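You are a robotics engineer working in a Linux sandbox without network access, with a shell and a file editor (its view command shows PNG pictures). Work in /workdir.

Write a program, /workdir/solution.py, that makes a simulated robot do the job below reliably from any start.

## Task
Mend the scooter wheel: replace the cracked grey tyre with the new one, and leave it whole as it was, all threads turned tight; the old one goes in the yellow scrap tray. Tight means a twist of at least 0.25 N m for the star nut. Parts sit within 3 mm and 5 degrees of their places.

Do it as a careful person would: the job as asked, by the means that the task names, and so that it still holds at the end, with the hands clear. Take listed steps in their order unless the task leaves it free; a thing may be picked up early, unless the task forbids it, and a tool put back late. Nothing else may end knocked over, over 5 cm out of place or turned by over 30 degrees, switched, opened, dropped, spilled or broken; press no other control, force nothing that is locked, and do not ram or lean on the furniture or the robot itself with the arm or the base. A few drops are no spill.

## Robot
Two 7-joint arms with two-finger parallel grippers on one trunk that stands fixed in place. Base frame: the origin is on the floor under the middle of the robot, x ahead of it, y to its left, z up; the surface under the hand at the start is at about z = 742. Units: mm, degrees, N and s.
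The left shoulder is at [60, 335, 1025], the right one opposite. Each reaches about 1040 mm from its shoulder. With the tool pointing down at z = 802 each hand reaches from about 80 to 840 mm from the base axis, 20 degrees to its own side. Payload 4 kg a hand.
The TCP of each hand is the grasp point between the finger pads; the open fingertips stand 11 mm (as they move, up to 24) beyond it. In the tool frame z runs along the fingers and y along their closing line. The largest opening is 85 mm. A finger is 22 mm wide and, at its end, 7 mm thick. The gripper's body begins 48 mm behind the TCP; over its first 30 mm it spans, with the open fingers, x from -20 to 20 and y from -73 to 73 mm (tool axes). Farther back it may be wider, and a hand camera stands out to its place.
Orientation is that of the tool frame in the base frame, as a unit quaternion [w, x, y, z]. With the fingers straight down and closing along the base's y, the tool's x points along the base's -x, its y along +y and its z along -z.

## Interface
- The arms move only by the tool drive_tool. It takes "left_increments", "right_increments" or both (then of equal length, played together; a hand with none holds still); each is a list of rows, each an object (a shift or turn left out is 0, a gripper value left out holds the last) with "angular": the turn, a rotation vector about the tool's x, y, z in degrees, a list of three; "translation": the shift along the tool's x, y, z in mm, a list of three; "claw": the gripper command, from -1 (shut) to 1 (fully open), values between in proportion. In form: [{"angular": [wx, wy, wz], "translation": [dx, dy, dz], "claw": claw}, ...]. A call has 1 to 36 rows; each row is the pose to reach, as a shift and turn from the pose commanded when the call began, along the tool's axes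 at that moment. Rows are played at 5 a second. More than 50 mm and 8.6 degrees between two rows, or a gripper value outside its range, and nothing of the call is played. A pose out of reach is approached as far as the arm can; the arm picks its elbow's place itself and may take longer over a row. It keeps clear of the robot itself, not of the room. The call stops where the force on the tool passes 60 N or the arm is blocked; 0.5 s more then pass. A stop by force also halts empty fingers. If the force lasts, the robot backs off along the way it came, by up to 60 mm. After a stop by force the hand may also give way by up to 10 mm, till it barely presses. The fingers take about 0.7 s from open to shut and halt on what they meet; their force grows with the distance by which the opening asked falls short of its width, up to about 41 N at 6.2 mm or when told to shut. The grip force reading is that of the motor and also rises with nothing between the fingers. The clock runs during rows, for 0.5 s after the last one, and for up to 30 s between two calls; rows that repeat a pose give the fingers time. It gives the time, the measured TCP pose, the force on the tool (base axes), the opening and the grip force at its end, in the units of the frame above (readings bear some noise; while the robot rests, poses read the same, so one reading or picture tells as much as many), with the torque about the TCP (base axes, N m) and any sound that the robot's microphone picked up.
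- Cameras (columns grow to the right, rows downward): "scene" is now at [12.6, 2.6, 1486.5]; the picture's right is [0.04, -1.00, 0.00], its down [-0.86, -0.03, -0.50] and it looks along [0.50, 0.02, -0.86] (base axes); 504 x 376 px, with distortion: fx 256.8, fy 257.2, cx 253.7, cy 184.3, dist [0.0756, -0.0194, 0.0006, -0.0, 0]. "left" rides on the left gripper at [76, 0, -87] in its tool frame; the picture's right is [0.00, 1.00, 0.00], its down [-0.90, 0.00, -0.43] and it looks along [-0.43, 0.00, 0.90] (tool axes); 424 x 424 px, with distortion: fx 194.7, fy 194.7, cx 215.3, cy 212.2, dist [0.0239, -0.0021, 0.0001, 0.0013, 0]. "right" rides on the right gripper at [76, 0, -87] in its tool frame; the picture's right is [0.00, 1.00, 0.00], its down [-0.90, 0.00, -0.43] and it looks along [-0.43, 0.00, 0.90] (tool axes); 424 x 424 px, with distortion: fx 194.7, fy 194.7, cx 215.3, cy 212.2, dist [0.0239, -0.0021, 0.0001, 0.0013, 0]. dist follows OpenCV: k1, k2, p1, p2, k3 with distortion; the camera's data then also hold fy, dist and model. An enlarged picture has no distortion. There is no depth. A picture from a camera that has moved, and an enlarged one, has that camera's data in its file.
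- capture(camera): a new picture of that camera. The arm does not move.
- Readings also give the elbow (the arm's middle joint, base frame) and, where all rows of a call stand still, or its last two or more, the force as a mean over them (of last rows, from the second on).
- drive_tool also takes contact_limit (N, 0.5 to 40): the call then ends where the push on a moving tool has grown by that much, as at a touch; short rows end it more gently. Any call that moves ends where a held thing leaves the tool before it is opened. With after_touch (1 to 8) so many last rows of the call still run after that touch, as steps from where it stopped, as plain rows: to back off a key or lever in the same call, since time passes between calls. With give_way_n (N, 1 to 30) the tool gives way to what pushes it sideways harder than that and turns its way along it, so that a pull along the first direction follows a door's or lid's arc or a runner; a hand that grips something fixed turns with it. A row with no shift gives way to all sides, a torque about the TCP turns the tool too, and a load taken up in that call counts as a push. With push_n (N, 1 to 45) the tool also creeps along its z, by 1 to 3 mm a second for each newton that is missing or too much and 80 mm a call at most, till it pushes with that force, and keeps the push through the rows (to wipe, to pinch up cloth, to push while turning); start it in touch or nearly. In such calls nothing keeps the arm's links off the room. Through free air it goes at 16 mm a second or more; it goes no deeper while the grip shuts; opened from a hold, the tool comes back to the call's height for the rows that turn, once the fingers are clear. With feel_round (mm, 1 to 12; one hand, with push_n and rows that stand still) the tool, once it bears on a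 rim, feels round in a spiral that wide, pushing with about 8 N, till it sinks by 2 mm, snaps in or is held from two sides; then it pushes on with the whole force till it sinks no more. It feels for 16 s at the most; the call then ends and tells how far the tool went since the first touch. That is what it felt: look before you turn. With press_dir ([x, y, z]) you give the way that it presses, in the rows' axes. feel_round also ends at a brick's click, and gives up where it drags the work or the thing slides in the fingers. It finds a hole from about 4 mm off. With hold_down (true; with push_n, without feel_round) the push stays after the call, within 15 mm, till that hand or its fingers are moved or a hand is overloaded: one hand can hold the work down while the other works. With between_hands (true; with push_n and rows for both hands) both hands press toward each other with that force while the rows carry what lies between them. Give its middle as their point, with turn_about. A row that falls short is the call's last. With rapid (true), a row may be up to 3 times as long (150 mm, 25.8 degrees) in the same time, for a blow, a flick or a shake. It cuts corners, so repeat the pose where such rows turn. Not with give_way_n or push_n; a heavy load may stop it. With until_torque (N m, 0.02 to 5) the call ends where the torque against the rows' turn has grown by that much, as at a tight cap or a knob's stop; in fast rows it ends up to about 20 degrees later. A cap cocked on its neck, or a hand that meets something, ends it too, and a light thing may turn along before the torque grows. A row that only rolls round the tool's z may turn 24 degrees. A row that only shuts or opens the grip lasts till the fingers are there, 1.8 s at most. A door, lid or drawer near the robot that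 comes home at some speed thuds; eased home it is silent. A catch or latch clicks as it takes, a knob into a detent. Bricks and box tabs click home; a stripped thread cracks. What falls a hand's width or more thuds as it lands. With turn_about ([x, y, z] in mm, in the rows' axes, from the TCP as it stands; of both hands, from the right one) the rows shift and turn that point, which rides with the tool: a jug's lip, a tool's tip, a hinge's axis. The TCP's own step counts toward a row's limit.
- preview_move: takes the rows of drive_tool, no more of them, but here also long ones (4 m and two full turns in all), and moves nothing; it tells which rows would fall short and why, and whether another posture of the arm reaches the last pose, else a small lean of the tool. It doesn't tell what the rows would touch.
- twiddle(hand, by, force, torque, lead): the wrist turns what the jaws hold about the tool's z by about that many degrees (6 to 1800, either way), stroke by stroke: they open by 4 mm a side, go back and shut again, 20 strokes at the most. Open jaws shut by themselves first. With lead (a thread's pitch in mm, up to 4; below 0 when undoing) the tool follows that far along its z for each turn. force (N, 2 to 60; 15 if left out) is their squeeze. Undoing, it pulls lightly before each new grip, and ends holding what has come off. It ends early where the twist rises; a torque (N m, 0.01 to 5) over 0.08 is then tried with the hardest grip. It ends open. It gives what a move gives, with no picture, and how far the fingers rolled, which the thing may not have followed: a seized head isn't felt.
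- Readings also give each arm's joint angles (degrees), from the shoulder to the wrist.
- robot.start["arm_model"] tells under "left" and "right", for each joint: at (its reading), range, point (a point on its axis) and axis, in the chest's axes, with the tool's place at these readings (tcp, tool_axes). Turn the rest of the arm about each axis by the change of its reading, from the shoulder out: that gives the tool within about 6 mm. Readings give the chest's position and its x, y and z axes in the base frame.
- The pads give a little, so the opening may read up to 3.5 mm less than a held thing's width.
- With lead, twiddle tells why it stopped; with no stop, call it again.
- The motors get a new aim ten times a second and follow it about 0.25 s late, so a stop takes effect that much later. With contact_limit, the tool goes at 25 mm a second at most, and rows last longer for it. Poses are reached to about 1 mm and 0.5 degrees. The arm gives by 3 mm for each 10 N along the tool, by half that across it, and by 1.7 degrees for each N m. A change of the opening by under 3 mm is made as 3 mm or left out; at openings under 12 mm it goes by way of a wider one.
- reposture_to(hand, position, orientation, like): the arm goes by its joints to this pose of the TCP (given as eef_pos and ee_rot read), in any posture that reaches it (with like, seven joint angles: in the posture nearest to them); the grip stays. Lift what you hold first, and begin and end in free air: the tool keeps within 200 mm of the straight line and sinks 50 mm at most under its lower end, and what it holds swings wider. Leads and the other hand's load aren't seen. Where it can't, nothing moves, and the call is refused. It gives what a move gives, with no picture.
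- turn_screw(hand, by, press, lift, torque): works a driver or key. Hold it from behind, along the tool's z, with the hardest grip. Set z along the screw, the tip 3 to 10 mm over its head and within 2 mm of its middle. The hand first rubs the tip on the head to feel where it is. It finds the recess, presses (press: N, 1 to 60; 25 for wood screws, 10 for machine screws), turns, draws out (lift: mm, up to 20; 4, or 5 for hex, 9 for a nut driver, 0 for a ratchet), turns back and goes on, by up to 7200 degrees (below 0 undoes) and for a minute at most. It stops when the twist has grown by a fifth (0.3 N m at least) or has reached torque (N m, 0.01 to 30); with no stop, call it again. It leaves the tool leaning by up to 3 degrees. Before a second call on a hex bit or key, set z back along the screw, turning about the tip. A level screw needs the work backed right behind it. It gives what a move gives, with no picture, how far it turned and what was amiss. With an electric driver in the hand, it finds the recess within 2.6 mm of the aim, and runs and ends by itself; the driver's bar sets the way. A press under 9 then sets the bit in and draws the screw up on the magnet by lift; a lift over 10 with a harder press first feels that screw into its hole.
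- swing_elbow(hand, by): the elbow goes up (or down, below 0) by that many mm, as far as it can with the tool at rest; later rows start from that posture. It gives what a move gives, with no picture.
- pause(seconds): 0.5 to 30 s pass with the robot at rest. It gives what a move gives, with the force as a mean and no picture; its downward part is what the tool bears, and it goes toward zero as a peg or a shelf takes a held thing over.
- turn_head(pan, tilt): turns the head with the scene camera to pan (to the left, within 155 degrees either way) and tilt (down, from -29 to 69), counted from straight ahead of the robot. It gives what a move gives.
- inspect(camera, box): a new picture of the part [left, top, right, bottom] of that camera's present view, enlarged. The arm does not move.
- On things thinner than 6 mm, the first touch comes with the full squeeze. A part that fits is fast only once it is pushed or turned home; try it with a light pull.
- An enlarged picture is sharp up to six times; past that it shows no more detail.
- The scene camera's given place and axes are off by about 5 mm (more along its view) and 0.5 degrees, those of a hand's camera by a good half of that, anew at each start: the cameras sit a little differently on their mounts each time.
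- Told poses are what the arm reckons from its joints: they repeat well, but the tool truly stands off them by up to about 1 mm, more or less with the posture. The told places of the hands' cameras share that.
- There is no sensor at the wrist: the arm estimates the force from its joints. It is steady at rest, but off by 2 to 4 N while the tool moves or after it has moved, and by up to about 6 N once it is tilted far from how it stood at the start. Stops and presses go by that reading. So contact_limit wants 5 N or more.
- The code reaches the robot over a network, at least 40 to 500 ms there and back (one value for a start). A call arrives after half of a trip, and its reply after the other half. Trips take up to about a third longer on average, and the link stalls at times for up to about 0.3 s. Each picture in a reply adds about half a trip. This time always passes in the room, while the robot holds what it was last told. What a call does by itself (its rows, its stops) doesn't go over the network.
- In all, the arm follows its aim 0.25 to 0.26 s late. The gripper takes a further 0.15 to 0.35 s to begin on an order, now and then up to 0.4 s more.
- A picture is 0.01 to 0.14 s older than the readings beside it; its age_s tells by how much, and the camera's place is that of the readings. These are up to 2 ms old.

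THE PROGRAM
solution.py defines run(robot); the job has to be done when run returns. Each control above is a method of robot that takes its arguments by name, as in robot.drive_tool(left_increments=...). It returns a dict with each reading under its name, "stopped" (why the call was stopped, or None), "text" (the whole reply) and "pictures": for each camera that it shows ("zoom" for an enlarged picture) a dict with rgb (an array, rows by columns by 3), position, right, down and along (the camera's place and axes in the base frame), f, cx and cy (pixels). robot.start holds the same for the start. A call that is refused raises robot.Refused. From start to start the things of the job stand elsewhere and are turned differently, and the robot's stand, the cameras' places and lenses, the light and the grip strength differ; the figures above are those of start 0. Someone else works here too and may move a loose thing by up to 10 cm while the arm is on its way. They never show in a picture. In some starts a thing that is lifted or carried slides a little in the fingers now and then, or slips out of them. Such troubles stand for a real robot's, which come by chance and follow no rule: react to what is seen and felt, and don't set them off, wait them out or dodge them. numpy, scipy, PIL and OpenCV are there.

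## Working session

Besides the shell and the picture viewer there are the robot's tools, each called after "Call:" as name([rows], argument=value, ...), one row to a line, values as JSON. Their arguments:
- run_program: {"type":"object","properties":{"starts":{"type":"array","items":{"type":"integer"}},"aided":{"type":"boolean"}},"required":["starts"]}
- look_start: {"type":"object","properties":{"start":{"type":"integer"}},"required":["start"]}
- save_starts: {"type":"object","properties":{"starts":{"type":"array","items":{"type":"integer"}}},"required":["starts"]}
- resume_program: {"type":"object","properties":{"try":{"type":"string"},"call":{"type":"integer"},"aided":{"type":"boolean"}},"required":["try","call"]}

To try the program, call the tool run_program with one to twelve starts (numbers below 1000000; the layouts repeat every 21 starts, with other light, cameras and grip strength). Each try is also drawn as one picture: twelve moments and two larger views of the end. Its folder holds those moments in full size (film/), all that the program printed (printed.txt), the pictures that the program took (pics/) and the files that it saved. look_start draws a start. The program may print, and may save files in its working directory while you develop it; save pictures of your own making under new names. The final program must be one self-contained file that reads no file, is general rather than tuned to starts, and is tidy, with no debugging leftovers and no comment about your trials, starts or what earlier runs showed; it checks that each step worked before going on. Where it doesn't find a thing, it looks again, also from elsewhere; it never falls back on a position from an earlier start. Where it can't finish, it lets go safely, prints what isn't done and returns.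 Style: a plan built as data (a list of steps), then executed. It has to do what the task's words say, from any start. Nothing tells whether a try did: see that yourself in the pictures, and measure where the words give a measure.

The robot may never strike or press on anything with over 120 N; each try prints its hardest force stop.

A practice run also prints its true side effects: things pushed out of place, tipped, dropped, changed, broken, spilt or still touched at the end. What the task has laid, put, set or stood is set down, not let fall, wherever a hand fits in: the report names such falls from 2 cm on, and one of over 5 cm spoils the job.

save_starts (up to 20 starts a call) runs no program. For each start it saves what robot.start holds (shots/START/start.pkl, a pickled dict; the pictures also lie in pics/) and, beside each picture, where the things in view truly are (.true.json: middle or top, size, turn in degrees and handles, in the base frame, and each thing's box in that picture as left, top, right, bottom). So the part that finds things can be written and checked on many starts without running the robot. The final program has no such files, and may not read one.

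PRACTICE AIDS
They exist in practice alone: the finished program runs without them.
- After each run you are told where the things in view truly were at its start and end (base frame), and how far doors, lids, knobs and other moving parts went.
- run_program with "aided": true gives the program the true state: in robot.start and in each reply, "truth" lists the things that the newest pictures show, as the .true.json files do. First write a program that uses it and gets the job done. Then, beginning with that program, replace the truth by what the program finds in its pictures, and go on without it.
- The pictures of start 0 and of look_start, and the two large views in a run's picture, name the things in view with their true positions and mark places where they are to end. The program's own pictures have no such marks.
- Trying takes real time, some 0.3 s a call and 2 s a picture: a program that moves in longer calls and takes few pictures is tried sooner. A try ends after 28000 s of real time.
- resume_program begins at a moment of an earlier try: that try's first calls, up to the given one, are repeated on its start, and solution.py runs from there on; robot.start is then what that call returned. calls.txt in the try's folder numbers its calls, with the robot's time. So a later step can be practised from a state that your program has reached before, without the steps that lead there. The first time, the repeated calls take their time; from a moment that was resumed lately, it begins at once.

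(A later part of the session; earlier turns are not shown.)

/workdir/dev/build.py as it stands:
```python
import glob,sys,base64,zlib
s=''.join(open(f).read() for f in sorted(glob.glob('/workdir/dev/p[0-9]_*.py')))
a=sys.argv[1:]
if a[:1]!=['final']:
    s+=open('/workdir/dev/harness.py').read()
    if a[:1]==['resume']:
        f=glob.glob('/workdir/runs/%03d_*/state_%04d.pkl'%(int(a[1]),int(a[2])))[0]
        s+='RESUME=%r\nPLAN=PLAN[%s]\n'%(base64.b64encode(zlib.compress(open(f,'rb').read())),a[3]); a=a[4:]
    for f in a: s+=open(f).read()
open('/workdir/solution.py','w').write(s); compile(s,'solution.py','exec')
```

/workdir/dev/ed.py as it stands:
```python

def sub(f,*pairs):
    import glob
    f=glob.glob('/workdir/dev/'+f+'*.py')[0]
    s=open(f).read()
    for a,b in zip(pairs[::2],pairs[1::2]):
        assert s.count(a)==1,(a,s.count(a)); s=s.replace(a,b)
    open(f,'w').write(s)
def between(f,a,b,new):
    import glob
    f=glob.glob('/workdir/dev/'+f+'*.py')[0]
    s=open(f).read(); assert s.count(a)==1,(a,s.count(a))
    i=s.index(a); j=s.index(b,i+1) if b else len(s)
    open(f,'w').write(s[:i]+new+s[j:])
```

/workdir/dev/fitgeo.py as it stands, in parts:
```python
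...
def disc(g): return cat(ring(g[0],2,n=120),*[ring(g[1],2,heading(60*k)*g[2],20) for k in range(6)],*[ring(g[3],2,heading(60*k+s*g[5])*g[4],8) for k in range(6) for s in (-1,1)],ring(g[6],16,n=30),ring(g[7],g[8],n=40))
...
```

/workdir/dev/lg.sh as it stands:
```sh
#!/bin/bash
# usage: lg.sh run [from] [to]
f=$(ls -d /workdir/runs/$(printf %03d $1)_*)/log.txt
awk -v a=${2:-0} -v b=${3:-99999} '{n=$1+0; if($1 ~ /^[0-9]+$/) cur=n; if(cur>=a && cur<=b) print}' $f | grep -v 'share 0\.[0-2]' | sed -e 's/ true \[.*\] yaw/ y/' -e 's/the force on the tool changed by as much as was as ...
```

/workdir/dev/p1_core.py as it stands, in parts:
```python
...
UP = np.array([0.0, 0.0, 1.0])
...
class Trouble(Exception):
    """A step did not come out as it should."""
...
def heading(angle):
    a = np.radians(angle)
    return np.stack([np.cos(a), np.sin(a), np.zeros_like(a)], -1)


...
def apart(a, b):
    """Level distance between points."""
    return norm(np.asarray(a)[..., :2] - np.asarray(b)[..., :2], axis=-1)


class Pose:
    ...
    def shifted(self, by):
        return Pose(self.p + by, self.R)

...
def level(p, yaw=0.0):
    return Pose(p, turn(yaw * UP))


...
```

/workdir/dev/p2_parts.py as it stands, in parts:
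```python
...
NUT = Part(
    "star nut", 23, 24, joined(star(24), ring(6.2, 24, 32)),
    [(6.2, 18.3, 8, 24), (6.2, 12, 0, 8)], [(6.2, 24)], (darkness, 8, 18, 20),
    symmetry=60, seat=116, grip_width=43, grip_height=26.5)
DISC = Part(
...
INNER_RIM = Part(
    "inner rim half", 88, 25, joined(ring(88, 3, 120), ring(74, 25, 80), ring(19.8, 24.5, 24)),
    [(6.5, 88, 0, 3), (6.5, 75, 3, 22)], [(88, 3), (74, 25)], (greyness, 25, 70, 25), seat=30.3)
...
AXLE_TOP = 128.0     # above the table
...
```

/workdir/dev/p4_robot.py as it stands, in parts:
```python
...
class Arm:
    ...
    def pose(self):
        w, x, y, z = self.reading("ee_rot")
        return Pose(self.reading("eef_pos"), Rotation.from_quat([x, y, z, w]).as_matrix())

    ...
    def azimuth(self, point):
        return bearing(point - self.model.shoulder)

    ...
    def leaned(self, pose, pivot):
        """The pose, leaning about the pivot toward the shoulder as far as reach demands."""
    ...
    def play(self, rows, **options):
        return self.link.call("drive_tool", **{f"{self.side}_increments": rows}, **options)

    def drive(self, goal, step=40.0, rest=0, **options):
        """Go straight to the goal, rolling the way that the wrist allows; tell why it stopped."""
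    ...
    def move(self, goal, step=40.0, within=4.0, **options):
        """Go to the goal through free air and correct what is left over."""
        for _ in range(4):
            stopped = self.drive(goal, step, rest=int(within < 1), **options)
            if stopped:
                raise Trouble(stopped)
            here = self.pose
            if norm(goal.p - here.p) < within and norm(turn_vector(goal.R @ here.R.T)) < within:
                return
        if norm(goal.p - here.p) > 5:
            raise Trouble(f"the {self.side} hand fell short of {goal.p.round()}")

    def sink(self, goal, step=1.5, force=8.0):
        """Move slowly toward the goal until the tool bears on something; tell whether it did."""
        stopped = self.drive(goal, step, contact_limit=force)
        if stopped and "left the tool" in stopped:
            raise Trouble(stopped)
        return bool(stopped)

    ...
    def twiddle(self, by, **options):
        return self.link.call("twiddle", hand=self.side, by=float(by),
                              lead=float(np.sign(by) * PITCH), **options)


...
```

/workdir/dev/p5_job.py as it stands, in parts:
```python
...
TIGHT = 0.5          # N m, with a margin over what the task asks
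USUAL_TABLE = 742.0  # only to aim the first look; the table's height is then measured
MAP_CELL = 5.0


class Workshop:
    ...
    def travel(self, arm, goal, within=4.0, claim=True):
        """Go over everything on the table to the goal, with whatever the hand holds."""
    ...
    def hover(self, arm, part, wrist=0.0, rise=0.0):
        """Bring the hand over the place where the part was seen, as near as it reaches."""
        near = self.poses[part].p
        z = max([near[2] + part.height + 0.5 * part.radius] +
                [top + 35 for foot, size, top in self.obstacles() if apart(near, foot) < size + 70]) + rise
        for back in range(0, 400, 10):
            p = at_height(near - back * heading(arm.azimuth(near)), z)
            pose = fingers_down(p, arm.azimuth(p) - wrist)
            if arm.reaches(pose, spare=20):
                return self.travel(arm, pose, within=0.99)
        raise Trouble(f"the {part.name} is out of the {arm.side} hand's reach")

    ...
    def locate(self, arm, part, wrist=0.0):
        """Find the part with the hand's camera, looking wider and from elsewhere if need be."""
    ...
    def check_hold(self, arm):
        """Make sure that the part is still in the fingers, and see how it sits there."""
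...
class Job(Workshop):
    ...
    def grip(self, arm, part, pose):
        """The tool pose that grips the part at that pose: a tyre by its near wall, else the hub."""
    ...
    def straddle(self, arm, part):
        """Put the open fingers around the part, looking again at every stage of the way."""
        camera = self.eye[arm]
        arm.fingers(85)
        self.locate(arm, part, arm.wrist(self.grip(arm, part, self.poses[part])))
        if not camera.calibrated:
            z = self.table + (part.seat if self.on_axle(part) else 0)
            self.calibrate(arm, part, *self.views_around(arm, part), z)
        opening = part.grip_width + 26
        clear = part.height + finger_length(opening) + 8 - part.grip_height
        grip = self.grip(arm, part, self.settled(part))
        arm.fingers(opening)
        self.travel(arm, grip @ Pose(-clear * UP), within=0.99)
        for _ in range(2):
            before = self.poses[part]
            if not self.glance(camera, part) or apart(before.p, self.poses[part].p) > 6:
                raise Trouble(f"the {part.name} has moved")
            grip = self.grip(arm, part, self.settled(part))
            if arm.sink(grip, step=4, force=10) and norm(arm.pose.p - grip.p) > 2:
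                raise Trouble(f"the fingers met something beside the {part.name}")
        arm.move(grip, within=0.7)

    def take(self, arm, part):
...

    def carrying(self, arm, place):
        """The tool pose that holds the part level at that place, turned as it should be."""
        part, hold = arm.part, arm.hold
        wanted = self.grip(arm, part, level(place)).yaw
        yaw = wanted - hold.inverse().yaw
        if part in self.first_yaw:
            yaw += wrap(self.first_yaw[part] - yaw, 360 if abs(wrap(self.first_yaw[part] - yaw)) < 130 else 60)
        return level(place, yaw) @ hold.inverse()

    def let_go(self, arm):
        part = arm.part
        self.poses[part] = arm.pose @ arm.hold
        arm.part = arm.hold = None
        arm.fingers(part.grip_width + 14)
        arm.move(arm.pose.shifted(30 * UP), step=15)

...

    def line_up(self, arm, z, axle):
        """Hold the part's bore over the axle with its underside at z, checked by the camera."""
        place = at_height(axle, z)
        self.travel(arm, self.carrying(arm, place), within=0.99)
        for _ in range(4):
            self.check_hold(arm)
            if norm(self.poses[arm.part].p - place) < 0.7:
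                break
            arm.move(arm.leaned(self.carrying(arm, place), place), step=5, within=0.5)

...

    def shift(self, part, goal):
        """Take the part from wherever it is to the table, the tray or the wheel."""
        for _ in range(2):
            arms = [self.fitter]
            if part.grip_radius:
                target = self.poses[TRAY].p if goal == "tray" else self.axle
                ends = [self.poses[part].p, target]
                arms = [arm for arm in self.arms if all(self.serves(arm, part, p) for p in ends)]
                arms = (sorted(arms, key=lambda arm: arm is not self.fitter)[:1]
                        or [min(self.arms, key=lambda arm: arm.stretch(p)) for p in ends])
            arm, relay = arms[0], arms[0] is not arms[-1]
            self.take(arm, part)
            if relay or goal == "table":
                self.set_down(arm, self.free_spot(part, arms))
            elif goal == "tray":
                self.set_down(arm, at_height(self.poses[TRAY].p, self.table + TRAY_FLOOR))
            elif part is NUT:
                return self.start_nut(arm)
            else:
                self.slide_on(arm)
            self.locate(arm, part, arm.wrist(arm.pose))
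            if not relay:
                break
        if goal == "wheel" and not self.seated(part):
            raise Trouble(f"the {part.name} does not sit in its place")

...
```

```bash
cd /workdir/dev && W=190 ./lg.sh 14 | grep -v 'fingers [lr]' | sed -e 's/ Tz [-0-9.]*//' | awk '!/withdraw/' | head -175
```

```text
117 t407 hover/travel/move r [625.5 7.9 910.9] yaw 114.6 tilt 0.6 F [1.2 -0.8 -0.3] w 85.2 g 0.0 J347 -41 40 70
118 t408 hover/travel/move r [642.6 34.6 905.9] yaw 122.2 tilt 0.6 F [0.5 -0.7 -1.3] w 85.2 g 0.2 J347 -41 29 80
119 t409 hover/travel/move r [643.2 34.2 904.4] yaw 121.6 tilt 0.3 F [-0.4 -0.4 -1.5] w 85.2 g 0.0 J347 -41 27 80
    121 locate/scan/find cracked grey tyre [660.4   40.93 779.09] yaw 0.0 tilt 0.2 share 0.81 ERR [ 0.5 -4.1  4.1] y -87.0 tilt 0
122 t412 hover/travel/move r [643.5 30.3 905.2] yaw 146.9 tilt 0.1 F [0.5 0.7 -0.9] w 85.2 g 0.0 J347 -43 28 105
    123 straddle/views_around/glance cracked grey tyre [661.93  41.18 779.19] yaw -0.0 tilt 0.2 share 0.79 ERR [ 2.  -3.8  4.2] y -87.0 tilt 0
124 t417 hover/travel/move r [644.2 30.7 905.0] yaw -16.4 tilt 0.0 F [0.5 0.4 0.3] w 85.2 g 0.0 J347 -25 28 -54
125 t420 hover/travel/move r [645.1 30.3 904.7] yaw -83.4 tilt 0.3 F [0.9 0.4 0.0] w 85.2 g 0.0 J347 -17 29 -119
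    126 straddle/views_around/glance cracked grey tyre [662.73  47.29 779.06] yaw -0.0 tilt 0.3 share 0.83 ERR [2.6 2.3 4.1] y -87.0 tilt 0
127 t424 hover/travel/move r [628.9 26.5 955.3] yaw 31.8 tilt 0.1 F [0.9 -0.6 -1.3] w 85.2 g 0.0 J347 -32 28 -8
    128 straddle/views_around/glance cracked grey tyre [657.31  44.97 779.02] yaw -0.0 tilt 0.3 share 0.88 ERR [-2.8 -0.1  4. ] y -87.0 tilt 0
129 t426 hover/travel/move r [640.4 34.2 904.1] yaw 32.2 tilt 0.2 F [-0.2 -0.5 -1.3] w 85.2 g 0.1 J347 -31 29 -8
    130 straddle/views_around/glance cracked grey tyre [657.65  45.21 778.92] yaw -0.0 tilt 0.4 share 0.79 ERR [-2.5  0.1  3.9] y -87.0 tilt 0
    123 straddle/calibrate/<genexpr> cracked grey tyre [660.92  44.51 775.22] yaw -0.0 tilt 0.0 share 0.80 
    126 straddle/calibrate/<genexpr> cracked grey tyre [660.92  44.51 775.22] yaw -0.0 tilt 0.0 share 0.83 
    128 straddle/calibrate/<genexpr> cracked grey tyre [660.92  44.51 775.22] yaw -0.0 tilt 0.0 share 0.87 
    130 straddle/calibrate/<genexpr> cracked grey tyre [660.92  44.51 775.22] yaw -0.0 tilt 0.0 share 0.81 ERR [ 0.9 -0.5  0.2] y -87.0 tilt 0
132 t431 straddle/travel/move r [584.1 -3.4 905.4] yaw 122.0 tilt 0.0 F [0.3 -0.6 0.6] w 53.2 g 0.2 J347 -48 56 69
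133 t432 straddle/travel/move r [584.6 -3.3 847.2] yaw 122.0 tilt 0.0 F [0.8 -1.7 -0.3] w 53.2 g 0.1 J347 -48 61 67
    134 take/straddle/glance cracked grey tyre [660.76  44.37 774.38] yaw 0.0 tilt 1.5 share 0.69 ERR [ 0.4 -0.2 -0.6] y -87.0 tilt 0
    134 straddle/glance/find cracked grey tyre [660.74  44.48 774.57] yaw 0.0 tilt 1.4 share 0.70 ERR [ 0.4 -0.1 -0.4] y -87.0 tilt 0
135 t435 take/straddle/sink r [583.6 -3.4 824.0] yaw 122.0 tilt 0.0 F [1.1 -1.1 0.0] w 53.2 g 0.1 J347 -47 63 66
    136 take/straddle/glance cracked grey tyre [660.78  44.33 774.1 ] yaw 0.0 tilt 1.4 share 0.82 ERR [ 0.6 -0.2 -0.9] y -87.0 tilt 0
137 t436 take/straddle/sink r [585.1 -3.4 824.9] yaw 122.0 tilt 0.1 F [0.9 -1.0 -0.4] w 53.2 g 0.1 J347 -47 62 66
138 t437 take/straddle/move r [583.5 -3.1 824.5] yaw 122.0 tilt 0.1 F [1.0 -0.6 -1.1] w 53.2 g 0.1 J347 -47 63 66
139 t438 take/straddle/move r [584.0 -3.2 823.8] yaw 122.0 tilt 0.1 F [0.5 -1.0 -0.7] w 53.2 g 0.1 J347 -47 63 66
141 t445 shift/take/move r [583.8 -3.2 929.1] yaw 122.0 tilt 0.6 F [0.9 0.3 -5.1] w 27.1 g 41.2 J347 -48 53 70
    142 take/check_hold/glance cracked grey tyre [659.17  45.76 878.71] yaw 0.0 tilt 1.3 share 0.94 ERR [ 0.7 -0.2 -0.3] y -86.0 tilt 1
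143 t449 set_down/travel/move r [593.9 -315.3 927.3] yaw 91.8 tilt 0.9 F [0.4 -0.3 -4.9] w 27.1 g 40.8 J347 -47 78 66
144 t452 set_down/travel/move r [595.7 -314.4 813.9] yaw 91.6 tilt 0.7 F [1.7 -1.7 -4.0] w 27.1 g 40.5 J347 -43 85 60
    145 set_down/check_hold/glance cracked grey tyre [ 686.29 -310.62  765.4 ] yaw -30.5 tilt 0.3 share 0.92 ERR [ 0.4  0.5 -0.6] y -117.0 tilt 0
146 t453 shift/set_down/sink r [595.3 -315.5 799.2] yaw 91.6 tilt 0.8 F [0.5 -0.7 -3.8] w 27.1 g 40.5 J347 -42 86 59
147 t456 shift/set_down/sink r [594.9 -315.2 794.9] yaw 91.6 tilt 0.9 F [0.1 -1.2 -1.5] w 27.1 g 40.4 J347 -42 86 59 stopped in row 7: TOUCH
149 t459 set_down/let_go/move r [595.4 -315.4 824.4] yaw 91.5 tilt 0.9 F [0.4 -1.6 -2.3] w 40.8 g 0.0 J347 -43 85 60
150 t460 hover/travel/move r [685.4 -310.6 843.5] yaw 91.9 tilt 0.2 F [0.3 1.1 -1.4] w 40.8 g 0.1 J347 -42 59 70
151 t462 hover/travel/move r [686.7 -310.5 844.0] yaw 91.5 tilt 0.2 F [0.8 0.7 -1.6] w 40.8 g 0.1 J347 -42 58 70
152 t463 hover/travel/move r [685.6 -311.9 844.0] yaw 91.5 tilt 0.2 F [0.7 0.5 -1.7] w 40.8 g 0.0 J347 -42 59 70
    153 shift/locate/glance cracked grey tyre [ 686.84 -312.05  746.17] yaw -30.6 tilt 0.4 share 0.94 ERR [ 0.8 -1.2  0.2] y -117.0 tilt 0
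##### done: put the cracked tyre in the scrap tray
157 t476 hover/travel/move l [519.7 293.5 840.3] yaw -94.6 tilt 0.1 F [-1.2 0.2 -0.2] w 85.2 g 0.1 J347 -19 100 76
    158 straddle/locate/glance new tyre [521.32 293.81 741.53] yaw 0.0 tilt 0.3 share 0.93 ERR [ 0.2 -0.1 -0.5] y -161.0 tilt 0
160 t479 straddle/travel/move l [430.4 301.2 821.7] yaw -94.5 tilt 0.3 F [-0.6 -0.9 -1.2] w 55.2 g 0.0 J347 -18 118 74
161 t480 straddle/travel/move l [429.4 301.0 814.0] yaw -94.5 tilt 0.4 F [-0.9 0.3 0.5] w 55.2 g 0.0 J347 -18 118 73
    162 take/straddle/glance new tyre [521.08 294.01 741.01] yaw 0.0 tilt 0.0 share 0.93 ERR [ 0.1  0.  -1. ] y -161.0 tilt 0
163 t482 take/straddle/sink l [430.3 300.8 789.8] yaw -94.5 tilt 0.3 F [-0.5 0.1 0.3] w 55.2 g 0.0 J347 -16 120 72
    164 take/straddle/glance new tyre [520.76 293.94 741.  ] yaw 0.0 tilt 0.2 share 0.98 ERR [-0.2 -0.1 -1. ] y -161.0 tilt 0
165 t483 take/straddle/sink l [429.2 301.4 791.4] yaw -94.5 tilt 0.2 F [0.2 -0.8 -0.7] w 55.2 g 0.1 J347 -16 120 72
166 t484 take/straddle/move l [429.5 300.4 789.6] yaw -94.5 tilt 0.3 F [-0.5 -0.1 -0.5] w 55.2 g 0.0 J347 -16 120 71
167 t486 take/straddle/move l [429.4 302.0 790.7] yaw -94.5 tilt 0.3 F [-1.4 0.5 -1.3] w 55.2 g 0.2 J347 -16 120 72
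168 t487 take/straddle/move l [429.8 300.9 790.5] yaw -94.5 tilt 0.3 F [-1.0 1.0 -1.1] w 55.2 g 0.0 J347 -16 119 72
170 t490 shift/take/move l [429.5 300.8 810.3] yaw -94.5 tilt 0.4 F [0.0 -0.9 -5.7] w 30.4 g 41.2 J347 -18 118 73
    171 take/check_hold/glance new tyre [521.33 294.86 760.75] yaw 0.0 tilt 0.5 share 0.99 ERR [-0.5 -0.3 -1.3] y -161.0 tilt 0
172 t493 line_up/travel/move l [428.2 300.9 930.0] yaw -94.5 tilt 0.2 F [-0.2 -0.3 -5.4] w 30.4 g 40.4 J347 -25 110 81
173 t494 line_up/travel/move l [459.7 173.7 928.2] yaw -94.8 tilt 0.5 F [0.2 0.5 -5.6] w 30.4 g 40.5 J347 -26 99 62
174 t496 line_up/travel/move l [575.9 83.7 929.2] yaw -115.2 tilt 0.1 F [-2.0 0.2 -4.2] w 30.4 g 40.7 J347 -28 68 77
175 t498 line_up/travel/move l [576.3 83.4 852.4] yaw -115.2 tilt 0.3 F [-0.8 -0.8 -5.6] w 30.4 g 40.7 J347 -26 74 75
    176 line_up/check_hold/glance new tyre [660.23  45.16 803.  ] yaw -20.7 tilt 0.0 share 0.99 ERR [ 0.2  0.2 -1. ] y 178.0 tilt 0
177 t502 slide_on/lower/sink l [577.0 83.4 838.6] yaw -115.6 tilt 0.5 F [-0.9 0.1 -4.1] w 30.4 g 40.7 J347 -26 74 75
178 t504 slide_on/lower/sink l [576.2 84.3 827.2] yaw -115.7 tilt 0.4 F [-1.2 -0.4 -4.4] w 30.4 g 40.5 J347 -26 76 75
179 t505 slide_on/lower/sink l [576.0 83.4 822.7] yaw -115.2 tilt 0.6 F [-0.3 -0.3 -2.2] w 30.4 g 40.9 J347 -26 76 74
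181 t509 slide_on/let_go/move l [576.3 83.0 851.2] yaw -115.2 tilt 0.4 F [-1.1 -0.5 -2.0] w 42.8 g 0.1 J347 -26 74 75
182 t510 hover/travel/move l [575.4 83.3 904.2] yaw -115.2 tilt 0.4 F [-0.7 -1.1 -2.1] w 42.8 g 0.1 J347 -27 70 76
183 t511 hover/travel/move l [660.9 44.3 905.4] yaw -115.2 tilt 0.3 F [-1.7 -0.3 0.2] w 42.8 g 0.1 J347 -25 39 82
184 t512 hover/travel/move l [659.6 44.2 904.4] yaw -115.2 tilt 0.4 F [-1.2 -0.7 1.2] w 42.8 g 0.1 J347 -25 39 81
    185 shift/locate/glance new tyre [660.9   44.22 774.6 ] yaw -20.6 tilt 0.2 share 0.83 ERR [-0.1  0.3 -0.4] y 178.0 tilt 0
##### done: fit the new tyre
187 t517 hover/travel/move l [588.2 291.8 904.0] yaw -115.1 tilt 0.1 F [-0.5 -0.7 -1.0] w 85.2 g 0.0 J347 -28 81 96
188 t521 hover/travel/move l [595.2 545.1 905.5] yaw 21.9 tilt 0.1 F [-1.1 -1.1 -1.9] w 85.2 g 0.1 J347 7 70 4
189 t524 hover/travel/move l [596.4 546.4 830.6] yaw 22.0 tilt 0.2 F [-0.5 -0.1 0.3] w 85.2 g 0.1 J347 6 75 4
190 t525 hover/travel/move l [595.3 545.2 830.4] yaw 22.0 tilt 0.2 F [-0.6 0.2 0.4] w 85.2 g 0.0 J347 6 75 4
    191 straddle/locate/glance outer rim half [595.76 545.14 741.36] yaw -26.8 tilt 0.1 share 0.92 ERR [-0.3  0.2 -1.1] y -87.0 tilt 0
193 t527 straddle/travel/move l [596.6 544.5 822.0] yaw 21.9 tilt 0.3 F [-0.7 -0.9 -0.9] w 66.5 g 0.1 J347 6 75 4
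194 t528 straddle/travel/move l [595.1 546.3 812.4] yaw 21.9 tilt 0.2 F [-1.0 -0.7 -1.3] w 66.5 g 0.0 J347 6 76 4
195 t530 straddle/travel/move l [595.5 544.0 812.6] yaw 21.9 tilt 0.3 F [-0.5 -0.9 -0.5] w 66.5 g 0.0 J347 6 76 4
196 t531 straddle/travel/move l [596.2 545.0 812.4] yaw 21.9 tilt 0.3 F [-1.8 -0.3 0.2] w 66.5 g 0.1 J347 6 75 4
    197 take/straddle/glance outer rim half [595.95 545.01 741.5 ] yaw -26.8 tilt 0.1 share 0.92 ERR [-0.1  0.1 -1. ] y -87.0 tilt 0
198 t533 take/straddle/sink l [596.0 545.5 795.8] yaw 21.9 tilt 0.3 F [-1.4 -0.5 0.4] w 66.5 g 0.0 J347 6 76 4
    199 take/straddle/glance outer rim half [595.93 545.31 741.63] yaw -26.8 tilt 0.1 share 0.92 ERR [-0.1  0.4 -0.9] y -87.0 tilt 0
200 t534 take/straddle/sink l [596.0 545.7 796.3] yaw 21.9 tilt 0.3 F [-1.6 -0.6 0.5] w 66.5 g 0.0 J347 6 76 4
201 t535 take/straddle/move l [595.7 545.0 796.0] yaw 21.9 tilt 0.5 F [-1.2 0.4 -0.1] w 66.5 g 0.0 J347 6 77 4
203 t539 shift/take/move l [596.3 544.8 816.1] yaw 21.8 tilt 0.6 F [-0.3 -0.5 -4.9] w 39.1 g 40.4 J347 6 76 4
    204 take/check_hold/glance outer rim half [596.33 545.17 761.33] yaw -26.6 tilt 0.1 share 0.98 ERR [ 0.3  0.2 -1.2] y -87.0 tilt 0
205 t541 line_up/travel/move l [596.0 545.7 933.9] yaw 21.9 tilt 0.5 F [-0.2 0.1 -4.6] w 39.1 g 40.0 J347 7 67 3
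206 t544 line_up/travel/move l [547.4 289.3 934.7] yaw 21.9 tilt 0.6 F [-0.2 0.2 -4.0] w 39.1 g 40.5 J347 6 88 -24
207 t547 line_up/travel/move l [657.7 43.3 932.9] yaw 21.4 tilt 0.5 F [-1.4 0.6 -3.8] w 39.1 g 40.2 J347 5 37 -46
208 t548 line_up/travel/move l [660.2 44.8 931.0] yaw 21.9 tilt 0.2 F [-1.1 -0.5 -4.1] w 39.1 g 40.6 J347 5 37 -46
209 t549 line_up/travel/move l [659.4 44.7 930.7] yaw 21.4 tilt 0.7 F [-0.3 -0.8 -4.6] w 39.1 g 40.4 J347 5 39 -45
    210 line_up/check_hold/glance outer rim half [660.39  44.99 875.98] yaw -27.0 tilt 0.5 share 0.93 ERR [ 0.2  0.1 -0.5] y -87.0 tilt 0
211 t552 slide_on/lower/sink l [659.8 44.5 915.2] yaw 21.3 tilt 0.6 F [-0.5 -0.4 -3.3] w 39.1 g 40.1 J347 5 39 -45
212 t557 slide_on/lower/sink l [660.0 44.5 854.4] yaw 21.8 tilt 0.3 F [-1.1 -0.3 -1.8] w 39.1 g 40.3 J347 5 46 -45
213 t559 slide_on/lower/sink l [659.6 44.5 850.8] yaw 21.8 tilt 0.4 F [1.9 -0.2 3.1] w 39.1 g 39.9 J347 5 47 -45
215 t562 slide_on/let_go/move l [659.2 44.7 877.9] yaw 21.8 tilt 0.8 F [-1.0 -0.4 -1.3] w 53.5 g 0.1 J347 5 45 -46
216 t563 hover/travel/move l [659.1 44.1 904.0] yaw 21.8 tilt 0.7 F [-1.2 -0.8 -1.8] w 53.5 g 0.0 J347 5 42 -46
217 t564 hover/travel/move l [659.7 44.5 905.2] yaw 21.8 tilt 0.3 F [-1.4 -1.0 -1.2] w 53.5 g 0.2 J347 5 40 -45
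    218 shift/locate/glance outer rim half [659.64  44.67 796.7 ] yaw -26.2 tilt 0.2 share 0.89 ERR [-0.4 -0.3 -0.8] y -86.0 tilt 0
##### done: refit the outer rim half
220 t569 hover/travel/move l [425.1 -120.0 904.9] yaw -51.3 tilt 0.3 F [-0.1 0.4 -1.2] w 85.2 g 0.1 J347 -12 68 -5
221 t570 hover/travel/move l [425.5 -121.0 792.6] yaw -50.7 tilt 0.2 F [-1.2 -0.8 0.1] w 85.2 g 0.1 J347 -10 75 -7
    222 straddle/locate/glance brake disc [ 425.07 -120.04  741.35] yaw 33.5 tilt 0.2 share 0.99 ERR [ 0.1 -0.1 -0.6] y -87.0 tilt 0
224 t573 straddle/travel/move l [425.3 -120.6 793.0] yaw -50.7 tilt 0.2 F [-1.2 -1.0 -0.2] w 60.4 g 0.0 J347 -10 75 -7
225 t574 straddle/travel/move l [424.4 -119.6 784.1] yaw -51.3 tilt 0.3 F [-0.3 -0.5 1.2] w 60.4 g 0.0 J347 -10 75 -7
226 t575 straddle/travel/move l [425.2 -120.0 785.8] yaw -50.8 tilt 0.2 F [-0.1 -0.8 -0.8] w 60.4 g 0.0 J347 -10 76 -7
    227 take/straddle/glance brake disc [ 425.   -120.08  741.26] yaw 33.5 tilt 0.1 share 0.98 ERR [ 0.  -0.1 -0.7] y -87.0 tilt 0
228 t578 take/straddle/sink l [425.2 -119.6 768.9] yaw -50.8 tilt 0.2 F [-1.2 -0.1 1.3] w 60.4 g 0.3 J347 -10 76 -7
    229 take/straddle/glance brake disc [ 425.16 -120.06  741.49] yaw 33.5 tilt 0.1 share 0.97 ERR [ 0.2 -0.1 -0.5] y -87.0 tilt 0
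230 t579 take/straddle/sink l [425.2 -120.8 769.3] yaw -50.9 tilt 0.3 F [-1.3 -0.9 0.5] w 60.4 g 0.1 J347 -10 76 -7
231 t580 take/straddle/move l [425.1 -119.8 769.3] yaw -50.8 tilt 0.2 F [-1.7 -0.6 -0.3] w 60.4 g 0.1 J347 -10 76 -7
233 t583 shift/take/move l [424.7 -120.0 790.1] yaw -50.9 tilt 0.2 F [-0.8 -0.6 -3.1] w 33.6 g 40.6 J347 -10 76 -7
    234 take/check_hold/glance brake disc [ 424.86 -119.91  762.04] yaw 33.5 tilt 0.1 share 0.95 ERR [-0.1  0.1 -1. ] y -87.0 tilt 0
235 t585 line_up/travel/move l [424.6 -120.0 907.0] yaw -50.9 tilt 0.1 F [0.4 0.0 -3.5] w 33.6 g 40.8 J347 -11 69 -6
236 t588 line_up/travel/move l [660.8 44.0 908.2] yaw -51.4 tilt 0.5 F [-2.3 -1.3 -2.8] w 33.6 g 40.1 J347 -10 40 22
237 t590 line_up/travel/move l [659.0 45.9 904.4] yaw -50.8 tilt 0.4 F [-0.3 -0.9 -1.8] w 33.6 g 40.3 J347 -10 42 22
238 t591 line_up/travel/move l [659.3 44.7 903.4] yaw -51.3 tilt 0.3 F [-0.7 0.1 -1.7] w 33.6 g 40.5 J347 -10 40 22
    239 line_up/check_hold/glance brake disc [659.33  44.51 875.4 ] yaw 30.0 tilt 0.4 share 0.96 ERR [ 0.4 -0.5 -0.6] y -90.0 tilt 0
240 t592 slide_on/line_up/move l [659.7 46.1 903.0] yaw -48.1 tilt 0.8 F [-0.7 -0.4 -1.9] w 33.6 g 40.7 J347 -10 43 19
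241 t593 slide_on/line_up/move l [660.0 44.8 903.7] yaw -48.2 tilt 0.2 F [-0.9 -0.5 -0.9] w 33.6 g 40.9 J347 -10 41 19
242 t594 slide_on/line_up/move l [658.8 44.8 905.1] yaw -48.2 tilt 0.2 F [-0.1 -0.3 -1.4] w 33.6 g 40.9 J347 -10 41 19
243 t596 slide_on/line_up/move l [659.7 45.8 903.6] yaw -47.6 tilt 0.5 F [-0.6 -1.4 -3.0] w 33.6 g 39.9 J347 -10 42 19
    244 line_up/check_hold/glance brake disc [660.21  45.53 875.24] yaw 33.6 tilt 0.4 share 0.93 ERR [ 0.2 -0.4 -0.8] y -86.0 tilt 0
245 t597 slide_on/line_up/move l [659.7 45.8 903.8] yaw -48.2 tilt 0.8 F [-0.3 -0.2 -2.8] w 33.6 g 41.1 J347 -10 42 19
246 t598 slide_on/line_up/move l [659.4 44.7 903.3] yaw -48.2 tilt 0.1 F [-0.6 -0.7 -2.2] w 33.6 g 40.8 J347 -10 41 19
247 t599 slide_on/line_up/move l [659.4 45.7 903.7] yaw -48.2 tilt 0.1 F [-0.2 -1.2 -2.1] w 33.6 g 40.6 J347 -10 41 19
    248 line_up/check_hold/glance brake disc [659.49  45.15 875.89] yaw 33.1 tilt 0.2 share 0.96 ERR [-0.5 -0.9 -1.1] y -87.0 tilt 0
249 t602 slide_on/lower/sink l [659.0 44.7 890.2] yaw -47.6 tilt 0.6 F [0.1 -0.3 -2.4] w 33.6 g 40.8 J347 -10 44 18
250 t604 slide_on/lower/sink l [659.4 45.2 873.1] yaw -48.1 tilt 0.5 F [-1.3 -0.5 -2.2] w 33.6 g 41.3 J347 -10 45 19
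251 t606 slide_on/lower/sink l [659.9 45.5 869.5] yaw -48.2 tilt 0.5 F [-1.2 -0.8 2.9] w 33.6 g 40.4 J347 -10 45 19
253 t609 slide_on/let_go/move l [659.1 45.7 896.5] yaw -48.2 tilt 0.5 F [-0.4 0.0 -1.1] w 48.0 g 0.1 J347 -10 43 19
254 t610 hover/travel/move l [659.5 45.8 904.8] yaw -48.2 tilt 0.5 F [0.0 -0.4 -2.0] w 48.0 g 0.0 J347 -10 42 19
255 t611 hover/travel/move l [660.7 44.7 904.7] yaw -48.2 tilt 0.3 F [-1.4 -0.6 -0.9] w 48.0 g 0.0 J347 -10 39 20
    256 shift/locate/glance brake disc [660.37  45.23 841.37] yaw 32.9 tilt 0.2 share 0.96 ERR [ 0.4  0.2 -0.6] y -87.0 tilt 0
##### done: refit the brake disc
258 t615 hover/travel/move l [440.0 43.6 904.4] yaw -66.6 tilt 0.4 F [-1.8 -0.6 -1.7] w 84.8 g 0.1 J347 -16 93 21
259 t618 hover/travel/move l [437.7 43.7 799.4] yaw -66.5 tilt 0.2 F [-0.6 -0.2 -0.3] w 84.8 g 0.1 J347 -14 99 18
260 t619 hover/travel/move l [439.0 44.9 799.7] yaw -66.5 tilt 0.4 F [-0.2 -0.3 0.0] w 84.8 g 0.1 J347 -14 99 18
261 t620 hover/travel/move l [440.4 43.8 801.0] yaw -66.5 tilt 0.1 F [-1.3 0.8 -0.6] w 84.8 g 0.0 J347 -14 99 18
262 t621 hover/travel/move l [439.1 43.7 800.0] yaw -66.5 tilt 0.1 F [-0.6 0.0 -0.2] w 84.8 g 0.1 J347 -14 99 18
    263 straddle/locate/glance star nut [439.26  43.77 741.61] yaw -66.5 tilt 0.1 share 1.00 ERR [-0.7 -0.2 -0.4] y -127.0 tilt 0
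265 t623 straddle/travel/move l [439.1 43.7 800.1] yaw -66.5 tilt 0.1 F [-0.5 0.1 -0.2] w 68.8 g 0.0 J347 -14 99 18
266 t624 straddle/travel/move l [439.3 44.0 790.8] yaw -66.5 tilt 0.4 F [-0.4 -1.0 -1.9] w 68.8 g 0.0 J347 -14 100 18
    267 take/straddle/glance star nut [439.52  44.01 741.67] yaw -66.5 tilt 0.1 share 1.00 ERR [-0.5  0.  -0.3] y -127.0 tilt 0
268 t627 take/straddle/sink l [439.0 43.5 767.9] yaw -66.5 tilt 0.3 F [-1.3 -0.3 1.1] w 68.8 g 0.0 J347 -13 100 17
    269 take/straddle/glance star nut [439.32  44.01 741.52] yaw -66.5 tilt 0.0 share 1.00 ERR [-0.7  0.  -0.5] y -127.0 tilt 0
270 t628 take/straddle/sink l [439.3 44.8 769.6] yaw -66.5 tilt 0.2 F [-1.3 -0.6 -0.4] w 68.8 g 0.1 J347 -13 100 17
271 t629 take/straddle/move l [439.3 43.6 767.9] yaw -66.5 tilt 0.4 F [-1.0 -1.0 0.2] w 68.8 g 0.0 J347 -13 100 17
273 t633 shift/take/move l [439.8 43.2 788.0] yaw -66.5 tilt 0.4 F [-1.1 0.6 -2.7] w 43.2 g 40.7 J347 -14 99 18
    274 take/check_hold/glance star nut [439.48  43.53 761.3 ] yaw -66.6 tilt 0.3 share 1.00 ERR [-0.5 -0.5 -1.7] y -127.0 tilt 0
275 t635 line_up/travel/move l [438.5 43.3 907.0] yaw -66.5 tilt 0.4 F [-0.8 -0.8 -2.8] w 43.2 g 40.6 J347 -17 93 21
276 t637 line_up/travel/move l [660.5 44.5 906.1] yaw -0.1 tilt 0.8 F [-2.4 -0.7 -1.5] w 43.2 g 40.3 J347 1 41 -25
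277 t638 line_up/travel/move l [660.5 44.6 903.0] yaw -0.2 tilt 0.8 F [-0.1 -1.2 -0.2] w 43.2 g 40.5 J347 1 42 -25
    278 line_up/check_hold/glance star nut [660.48  44.41 876.27] yaw -0.4 tilt 0.6 share 1.00 ERR [ 0.4 -0.5 -1.7] y -60.0 tilt 0
279 t640 start_nut/line_up/move l [659.6 45.9 902.1] yaw 0.3 tilt 0.3 F [-0.5 -1.3 -0.1] w 43.2 g 40.1 J347 1 42 -25
280 t641 start_nut/line_up/move l [659.5 44.5 903.0] yaw -0.2 tilt 0.5 F [-0.1 -0.6 -0.3] w 43.2 g 40.8 J347 1 41 -25
281 t642 start_nut/line_up/move l [660.2 44.6 901.8] yaw 0.3 tilt 0.6 F [-1.0 -1.4 -1.3] w 43.2 g 41.0 J347 1 42 -25
282 t643 start_nut/line_up/move l [660.1 45.5 902.2] yaw -0.2 tilt 0.4 F [-0.8 -1.0 -2.4] w 43.2 g 40.7 J347 1 41 -25
    283 line_up/check_hold/glance star nut [659.85  45.35 875.69] yaw -0.4 tilt 0.2 share 0.99 ERR [-0.1 -0.7 -1.3] y -61.0 tilt 0
284 t648 shift/start_nut/move l [660.1 45.7 902.0] yaw 114.7 tilt 0.4 F [-2.1 -1.3 -1.8] w 43.2 g 40.9 J347 22 41 -132
    285 start_nut/check_hold/glance star nut [660.08  45.32 875.44] yaw 114.4 tilt 0.2 share 1.00 ERR [ 0.1  0.3 -0.6] y 54.0 tilt 0
286 t649 shift/start_nut/move l [659.0 44.3 901.0] yaw 114.5 tilt 0.4 F [-1.2 -1.2 -1.5] w 43.2 g 41.1 J347 22 41 -132
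287 t650 shift/start_nut/move l [660.1 45.3 900.0] yaw 114.5 tilt 0.2 F [-0.7 -1.5 -1.8] w 43.2 g 40.6 J347 22 42 -132
288 t651 shift/start_nut/move l [659.3 44.2 900.2] yaw 114.5 tilt 0.6 F [-0.3 -1.0 -1.4] w 43.2 g 40.6 J347 22 41 -133
289 t653 shift/start_nut/move l [660.3 45.0 900.3] yaw 114.5 tilt 0.7 F [-1.0 -0.9 -1.6] w 43.2 g 40.7 J347 21 40 -132
290 t654 shift/start_nut/sink l [659.9 45.3 894.9] yaw 114.3 tilt 0.4 F [-0.2 -1.9 -3.4] w 43.2 g 40.6 J347 22 42 -132 stopped in row 5: TOUCH
291 t658 shift/start_nut l [660.0 44.8 894.0] yaw -21.7 tilt 0.1 F [-4.3 0.4 5.1] w 43.2 g 40.7 J347 -4 42 -5
292 t663 shift/start_nut l [659.4 44.9 893.4] yaw -157.4 tilt 0.0 F [-4.6 0.8 7.6] w 43.2 g 39.9 J347 -27 41 122
293 t665 shift/start_nut/sink l [659.4 44.9 893.5] yaw -157.5 tilt 0.2 F [-1.3 -0.4 -3.6] w 43.2 g 40.0 J347 -27 41 123
##### trouble (start the star nut): the nut's thread did not catch
294 t666 set_down/travel/move l [659.5 44.9 893.5] yaw -157.4 tilt 0.6 F [3.0 -2.7 -14.7] w 43.2 g 40.1 J347 -28 40 123
295 t667 set_down/travel/move l [659.5 44.9 893.5] yaw -157.4 tilt 0.7 F [7.8 -4.8 -16.0] w 43.2 g 39.9 J347 -28 40 123
296 t668 set_down/travel/move l [659.5 44.9 893.6] yaw -157.6 tilt 0.9 F [1.2 -1.5 -4.5] w 43.2 g 40.4 J347 -27 39 123 stops so far: 1 stopped in row 1: the arm was blocked
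##### trouble (start the star nut): stopped in row 1: the arm was blocked; the commanded pose is now the measured one
297 t669 set_down/travel/move l [659.6 44.9 893.6] yaw -157.6 tilt 1.1 F [5.9 -3.5 -15.4] w 43.2 g 39.8 J347 -27 39 123 stops so far: 1
298 t670 set_down/travel/move l [659.7 44.9 893.7] yaw -157.5 tilt 2.0 F [10.6 -5.3 -17.2] w 43.2 g 40.3 J347 -27 37 124 stops so far: 1
299 t672 set_down/travel/move l [659.6 44.9 893.7] yaw -157.7 tilt 1.8 F [3.1 -1.5 -4.8] w 43.2 g 40.2 J347 -27 38 124 stops so far: 2 stopped in row 1: the arm was blocked
##### trouble (start the star nut): stopped in row 1: the arm was blocked; the commanded pose is now the measured one
300 t673 set_down/travel/move l [659.7 44.9 893.7] yaw -157.7 tilt 1.9 F [6.6 -3.3 -16.5] w 43.2 g 40.6 J347 -27 37 124 stops so far: 2
```

```bash
cd /workdir/dev && python - <<'E'
from ed import *
sub('p2','grip_width=43, grip_height=26.5','grip_width=43, grip_height=25')
between('p5','    def line_up(self','    def shift(self','''    def line_up(self, arm, place, wrist=None):
        """Hold the part level at that place over the axle, checked by the camera."""
        self.travel(arm, self.carrying(arm, place, wrist), within=1.5)
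        for _ in range(4):
            self.check_hold(arm)
            if apart(self.poses[arm.part].p, place) < 0.7:
                break
            arm.drive(arm.leaned(self.carrying(arm, place, wrist), place), step=5, rest=1)

    def lower(self, arm, place, step, force=10.0, wrist=None):
        """Lower the held part toward that place; tell how far above it it stayed."""
        arm.sink(arm.leaned(self.carrying(arm, place, wrist), place), step, force)
        return (arm.pose @ arm.hold).p[2] - place[2]

    def slide_on(self, arm):
        """Thread the held part on the axle and down to its seat."""
        part = arm.part
        height = INNER_RIM.seat + INNER_RIM.height if part.grip_radius else AXLE_TOP
        for entry in self.axle + height * UP + FEELERS:
            self.line_up(arm, entry + 6 * UP)
            if self.lower(arm, entry - 8 * UP, 1.5) < 4:
                break
        else:
            raise Trouble(f"the {part.name} did not go on")
        seat = self.seat(part).p
        if self.lower(arm, seat + 4 * UP, 3, 15) > 3 or self.lower(arm, seat - 5 * UP, 1.5) > 8:
            raise Trouble(f"the {part.name} stuck on its way down")
        self.let_go(arm)

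    def start_nut(self, arm):
        """Set the held nut on the axle's end and turn it until its thread withstands a pull."""
        for entry in self.axle + AXLE_TOP * UP + FEELERS / 2:
            self.line_up(arm, entry + 5 * UP, wrist=-135)
            self.lower(arm, entry - 5 * UP, 1, 8, wrist=-135)
            for _ in range(2):
                arm.play([{"angular": [0, 0, 8.0 * k]} for k in range(1, 18)], push_n=7,
                         turn_about=arm.hold.p.tolist())
            pressed = arm.pose.p[2]
            arm.play([{"translation": [0, 0, -2.0 * k]} for k in range(1, 7)])
            if arm.pose.p[2] < pressed + 2:
                arm.play([{"translation": [0, 0, 5]}])
                return self.let_go(arm)
        raise Trouble("the nut's thread did not catch")

    def tighten(self):
        """Run the nut down and twist it tight; then see that it sits on the brake disc."""
        arm = self.fitter
        self.straddle(arm, NUT)
        for _ in range(8):
            reply = arm.twiddle(1080, torque=TIGHT)
            if reply["stopped"]:
                break
        arm.move(arm.pose.shifted(30 * UP))
        self.locate(arm, NUT)

''')
sub('p5','''    def carrying(self, arm, place):
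        """The tool pose that holds the part level at that place, turned as it should be."""
        part, hold = arm.part, arm.hold
        wanted = self.grip(arm, part, level(place)).yaw
''','''    def carrying(self, arm, place, wrist=None):
        """The tool pose that holds the part level at that place, turned as it should be."""
        part, hold = arm.part, arm.hold
        wanted = self.grip(arm, part, level(place)).yaw if wrist is None else arm.azimuth(place) - wrist
''','''MAP_CELL = 5.0
''','''MAP_CELL = 5.0
FEELERS = np.vstack([np.zeros(3), 1.6 * heading(np.arange(0, 360, 90))])  # tried around an aim
''','''return self.travel(arm, pose, within=0.99)''','''return self.travel(arm, pose, within=3)''',
'''self.travel(arm, grip @ Pose(-clear * UP), within=0.99)''','''self.travel(arm, grip @ Pose(-clear * UP), within=3)''',
'''        arm.move(grip, within=0.7)
''','')
sub('p4','rest=int(within < 1)','rest=int(within < 4)')
E
sed -n 255,260p ../runs/014_start0/calls.txt; ls ../runs/014_start0; python build.py resume 14 256 10:
```

```text
255 610.8 s drive_tool
256 611.0 s inspect
257 612.7 s drive_tool
258 615.2 s drive_tool
259 617.5 s drive_tool
260 618.6 s drive_tool
calls.txt
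film
film.png
log.txt
pics
printed.txt
solution.py
state_0153.pkl
state_0185.pkl
state_0218.pkl
state_0256.pkl
state_0293.pkl
state_0296.pkl
state_0299.pkl
state_0302.pkl
views.pkl
```

Call:
resume_program(try="014_start0", call=256, aided=true)

```text
start 0: the program ran to its end; ended at 850 s after 48 calls; force stops 0; side effects: none; picture: runs/015_start0/film.png
truly, at the start (base frame, mm): new tyre middle [521.0, 294.0, 764.0], turned -161.0 degrees; outer rim half middle [660.0, 45.0, 820.0], turned -87.0 degrees; brake disc middle [660.0, 45.0, 850.0], turned -87.0 degrees; star nut middle [660.0, 45.0, 870.0], turned -87.0 degrees; cracked grey tyre middle [660.0, 45.0, 797.0], turned -87.0 degrees; yellow scrap tray top [669.0, -305.0, 746.0], turned 93.0 degrees; yellow scrap tray middle [669.0, -305.0, 757.0], turned -87.0 degrees
truly, at the end (base frame, mm): new tyre middle [661.0, 45.0, 797.0], turned 179.0 degrees; outer rim half middle [660.0, 45.0, 820.0], turned -86.0 degrees; brake disc middle [660.0, 45.0, 850.0], turned -84.0 degrees; star nut middle [660.0, 45.0, 870.0], turned 25.0 degrees; cracked grey tyre middle [686.0, -311.0, 768.0], turned -117.0 degrees; yellow scrap tray top [670.0, -305.0, 746.0], turned 93.0 degrees
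```

```bash
cd /workdir/dev && W=330 ./lg.sh 15 270
```

```text
270 t625 take/straddle/sink l [439.1 44.1 766.8] yaw -66.9 tilt 0.3 F [-0.7 -0.7 -2.3] Tz -0.1 w 69.1 g 0.0 J347 -12 100 17
271 t627 shift/take/fingers l [439.1 44.1 766.8] yaw -66.9 tilt 0.3 F [-0.8 -0.6 -2.3] Tz -0.11 w 43.2 g 40.2 J347 -12 100 17
272 t628 shift/take/move l [439.0 44.2 787.4] yaw -66.9 tilt 0.3 F [-1.0 -0.5 -2.6] Tz -0.09 w 43.2 g 40.7 J347 -13 100 18
    273 take/check_hold/glance star nut [438.88  44.08 761.89] yaw -66.6 tilt 0.1 share 1.00 ERR [-0.1  0.1 -1.1] y -127.0 tilt 0
274 t630 line_up/travel/move l [438.1 44.6 904.7] yaw -66.9 tilt 0.3 F [-0.3 -0.8 -1.4] Tz -0.11 w 43.2 g 40.6 J347 -17 93 21
275 t636 line_up/travel/move l [642.4 45.0 905.1] yaw 94.8 tilt 0.5 F [-0.9 0.2 -0.7] Tz -0.16 w 43.2 g 40.1 J347 23 47 -112
276 t637 line_up/travel/move l [659.8 44.6 905.7] yaw 109.5 tilt 0.7 F [-1.8 -0.4 -0.7] Tz -0.11 w 43.2 g 39.9 J347 26 39 -126
277 t638 line_up/travel/move l [660.1 44.5 900.2] yaw 110.0 tilt 0.5 F [-0.4 -0.4 -0.2] Tz -0.09 w 43.2 g 40.2 J347 25 41 -126
    278 line_up/check_hold/glance star nut [659.71  44.89 875.03] yaw 108.3 tilt 0.1 share 0.99 ERR [-0.3 -0.1 -1. ] y 48.0 tilt 0
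279 t641 start_nut/lower/sink l [659.8 44.7 893.3] yaw 109.5 tilt 0.4 F [-2.3 -0.7 5.0] Tz -0.03 w 43.2 g 39.5 J347 25 42 -126
280 t646 shift/start_nut l [659.6 44.8 892.4] yaw -26.5 tilt 0.3 F [-2.4 0.3 5.0] Tz -0.07 w 43.2 g 40.1 J347 0 42 1
281 t650 shift/start_nut l [660.0 45.0 891.9] yaw -162.3 tilt 0.3 F [-3.4 -0.1 7.1] Tz -0.06 w 43.2 g 39.8 J347 -24 41 128
282 t652 shift/start_nut l [660.0 45.0 892.0] yaw -162.3 tilt 0.4 F [0.5 -2.3 -14.1] Tz -0.07 w 43.2 g 39.8 J347 -24 41 128
283 t653 shift/start_nut l [660.0 45.0 891.9] yaw -162.3 tilt 0.4 F [-2.4 -1.0 -7.4] Tz -0.07 w 43.2 g 39.6 J347 -24 41 128
284 t655 start_nut/let_go/fingers l [660.1 45.0 892.1] yaw -162.3 tilt 0.3 F [-1.3 -1.3 0.0] Tz -0.14 w 57.6 g 0.1 J347 -24 41 129
285 t656 start_nut/let_go/move l [660.0 45.3 923.6] yaw -162.3 tilt 0.3 F [-1.6 -0.6 -2.3] Tz -0.16 w 57.6 g 0.0 J347 -24 37 129
##### done: start the star nut
286 t658 tighten/straddle/fingers l [660.9 45.4 922.9] yaw -162.4 tilt 0.4 F [-1.1 -0.7 -1.4] Tz -0.07 w 85.2 g 0.0 J347 -25 37 130
287 t662 hover/travel/move l [658.6 45.0 926.1] yaw -44.0 tilt 0.4 F [-1.2 -0.9 -0.7] Tz -0.08 w 85.2 g 0.0 J347 -5 38 17
    288 straddle/locate/glance star nut [659.66  44.89 866.45] yaw -164.4 tilt 0.1 share 0.99 ERR [-0.3 -0.1 -1.6] y 135.0 tilt 0
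289 t664 tighten/straddle/fingers l [658.6 44.9 926.5] yaw -44.2 tilt 0.3 F [-1.7 -1.0 -1.0] Tz -0.03 w 69.1 g 0.1 J347 -5 38 18
290 t664 straddle/travel/move l [659.8 45.2 925.5] yaw -44.2 tilt 0.3 F [-1.9 -0.2 -0.3] Tz -0.03 w 69.1 g 0.1 J347 -5 37 18
291 t666 straddle/travel/move l [659.8 44.8 915.1] yaw -44.7 tilt 0.4 F [-1.6 -1.4 0.0] Tz 0.04 w 69.1 g 0.1 J347 -5 39 18
    292 tighten/straddle/glance star nut [659.74  45.01 866.52] yaw -164.4 tilt 0.0 share 0.99 ERR [-0.3  0.  -1.5] y 135.0 tilt 0
293 t668 tighten/straddle/sink l [659.9 45.0 891.3] yaw -44.4 tilt 0.1 F [-0.5 -0.9 0.3] Tz -0.12 w 69.1 g 0.0 J347 -5 42 17
    294 tighten/straddle/glance star nut [659.51  44.84 866.63] yaw -164.5 tilt 0.3 share 1.00 ERR [-0.4 -0.2 -1.4] y 135.0 tilt 0
295 t669 tighten/straddle/sink l [659.8 45.1 891.2] yaw -44.4 tilt 0.4 F [-0.4 -1.4 0.1] Tz -0.11 w 69.1 g 0.1 J347 -5 41 18
296 t735 tighten/twiddle l [659.8 44.7 888.6] yaw 165.7 tilt 0.3 F [-0.3 -0.5 -1.6] Tz -0.19 w 61.2 g 0.0 J347 -30 42 158 fingers rolled: 870.0 strokes: 6
297 t796 tighten/twiddle l [659.7 44.7 885.8] yaw 165.7 tilt 0.7 F [-1.1 0.3 -0.6] Tz -0.13 w 61.2 g 0.0 J347 -30 43 158 fingers rolled: 720.0 strokes: 5
298 t839 tighten/twiddle l [659.5 43.9 883.5] yaw -90.8 tilt 0.3 F [0.2 -0.5 -0.9] Tz -0.17 w 61.6 g 0.1 J347 -12 43 61 fingers rolled: 295.0 strokes: 4 stopped: the twist at the wrist rose to the torque asked for
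299 t840 tighten/move l [659.6 44.4 913.4] yaw -90.8 tilt 0.3 F [-0.9 -1.1 -0.9] Tz -0.07 w 61.6 g 0.0 J347 -12 39 61
300 t841 hover/travel/move l [659.0 44.4 926.0] yaw -90.8 tilt 0.3 F [-0.8 -0.8 -0.7] Tz -0.14 w 61.6 g 0.0 J347 -12 38 61
301 t844 hover/travel/move l [660.3 44.7 925.0] yaw -25.4 tilt 0.2 F [-0.3 -0.5 -1.1] Tz -0.15 w 61.6 g 0.0 J347 -1 38 -0
    302 tighten/locate/glance star nut [659.54  50.19 863.55] yaw -160.3 tilt 15.8 share 0.54 ERR [0.7 2.1 5.1] y 25.0 tilt 0
    302 locate/glance/find star nut [659.88  44.84 857.31] yaw 25.6 tilt 0.3 share 0.98 ERR [-0.2 -0.1 -0.7] y 25.0 tilt 0
##### done: tighten the star nut
303 t846 withdraw/travel/move l [402.4 168.0 1001.9] yaw -25.4 tilt 0.3 F [-0.7 -2.5 -1.3] Tz 0.02 w 61.6 g 0.0 J347 -4 101 -0
304 t850 withdraw/move l [262.3 569.1 1072.3] yaw 49.9 tilt 0.4 F [-0.2 -0.4 -0.4] Tz -0.22 w 61.6 g 0.1 J347 34 102 0
##### done: clear the hands
mounts [array([-1.46 -0.02  9.46 -0.05 -0.14  0.02]) array([ 2.18 -3.58  2.33  0.12  0.01  0.04])] cpu 0.7263006849999999
```

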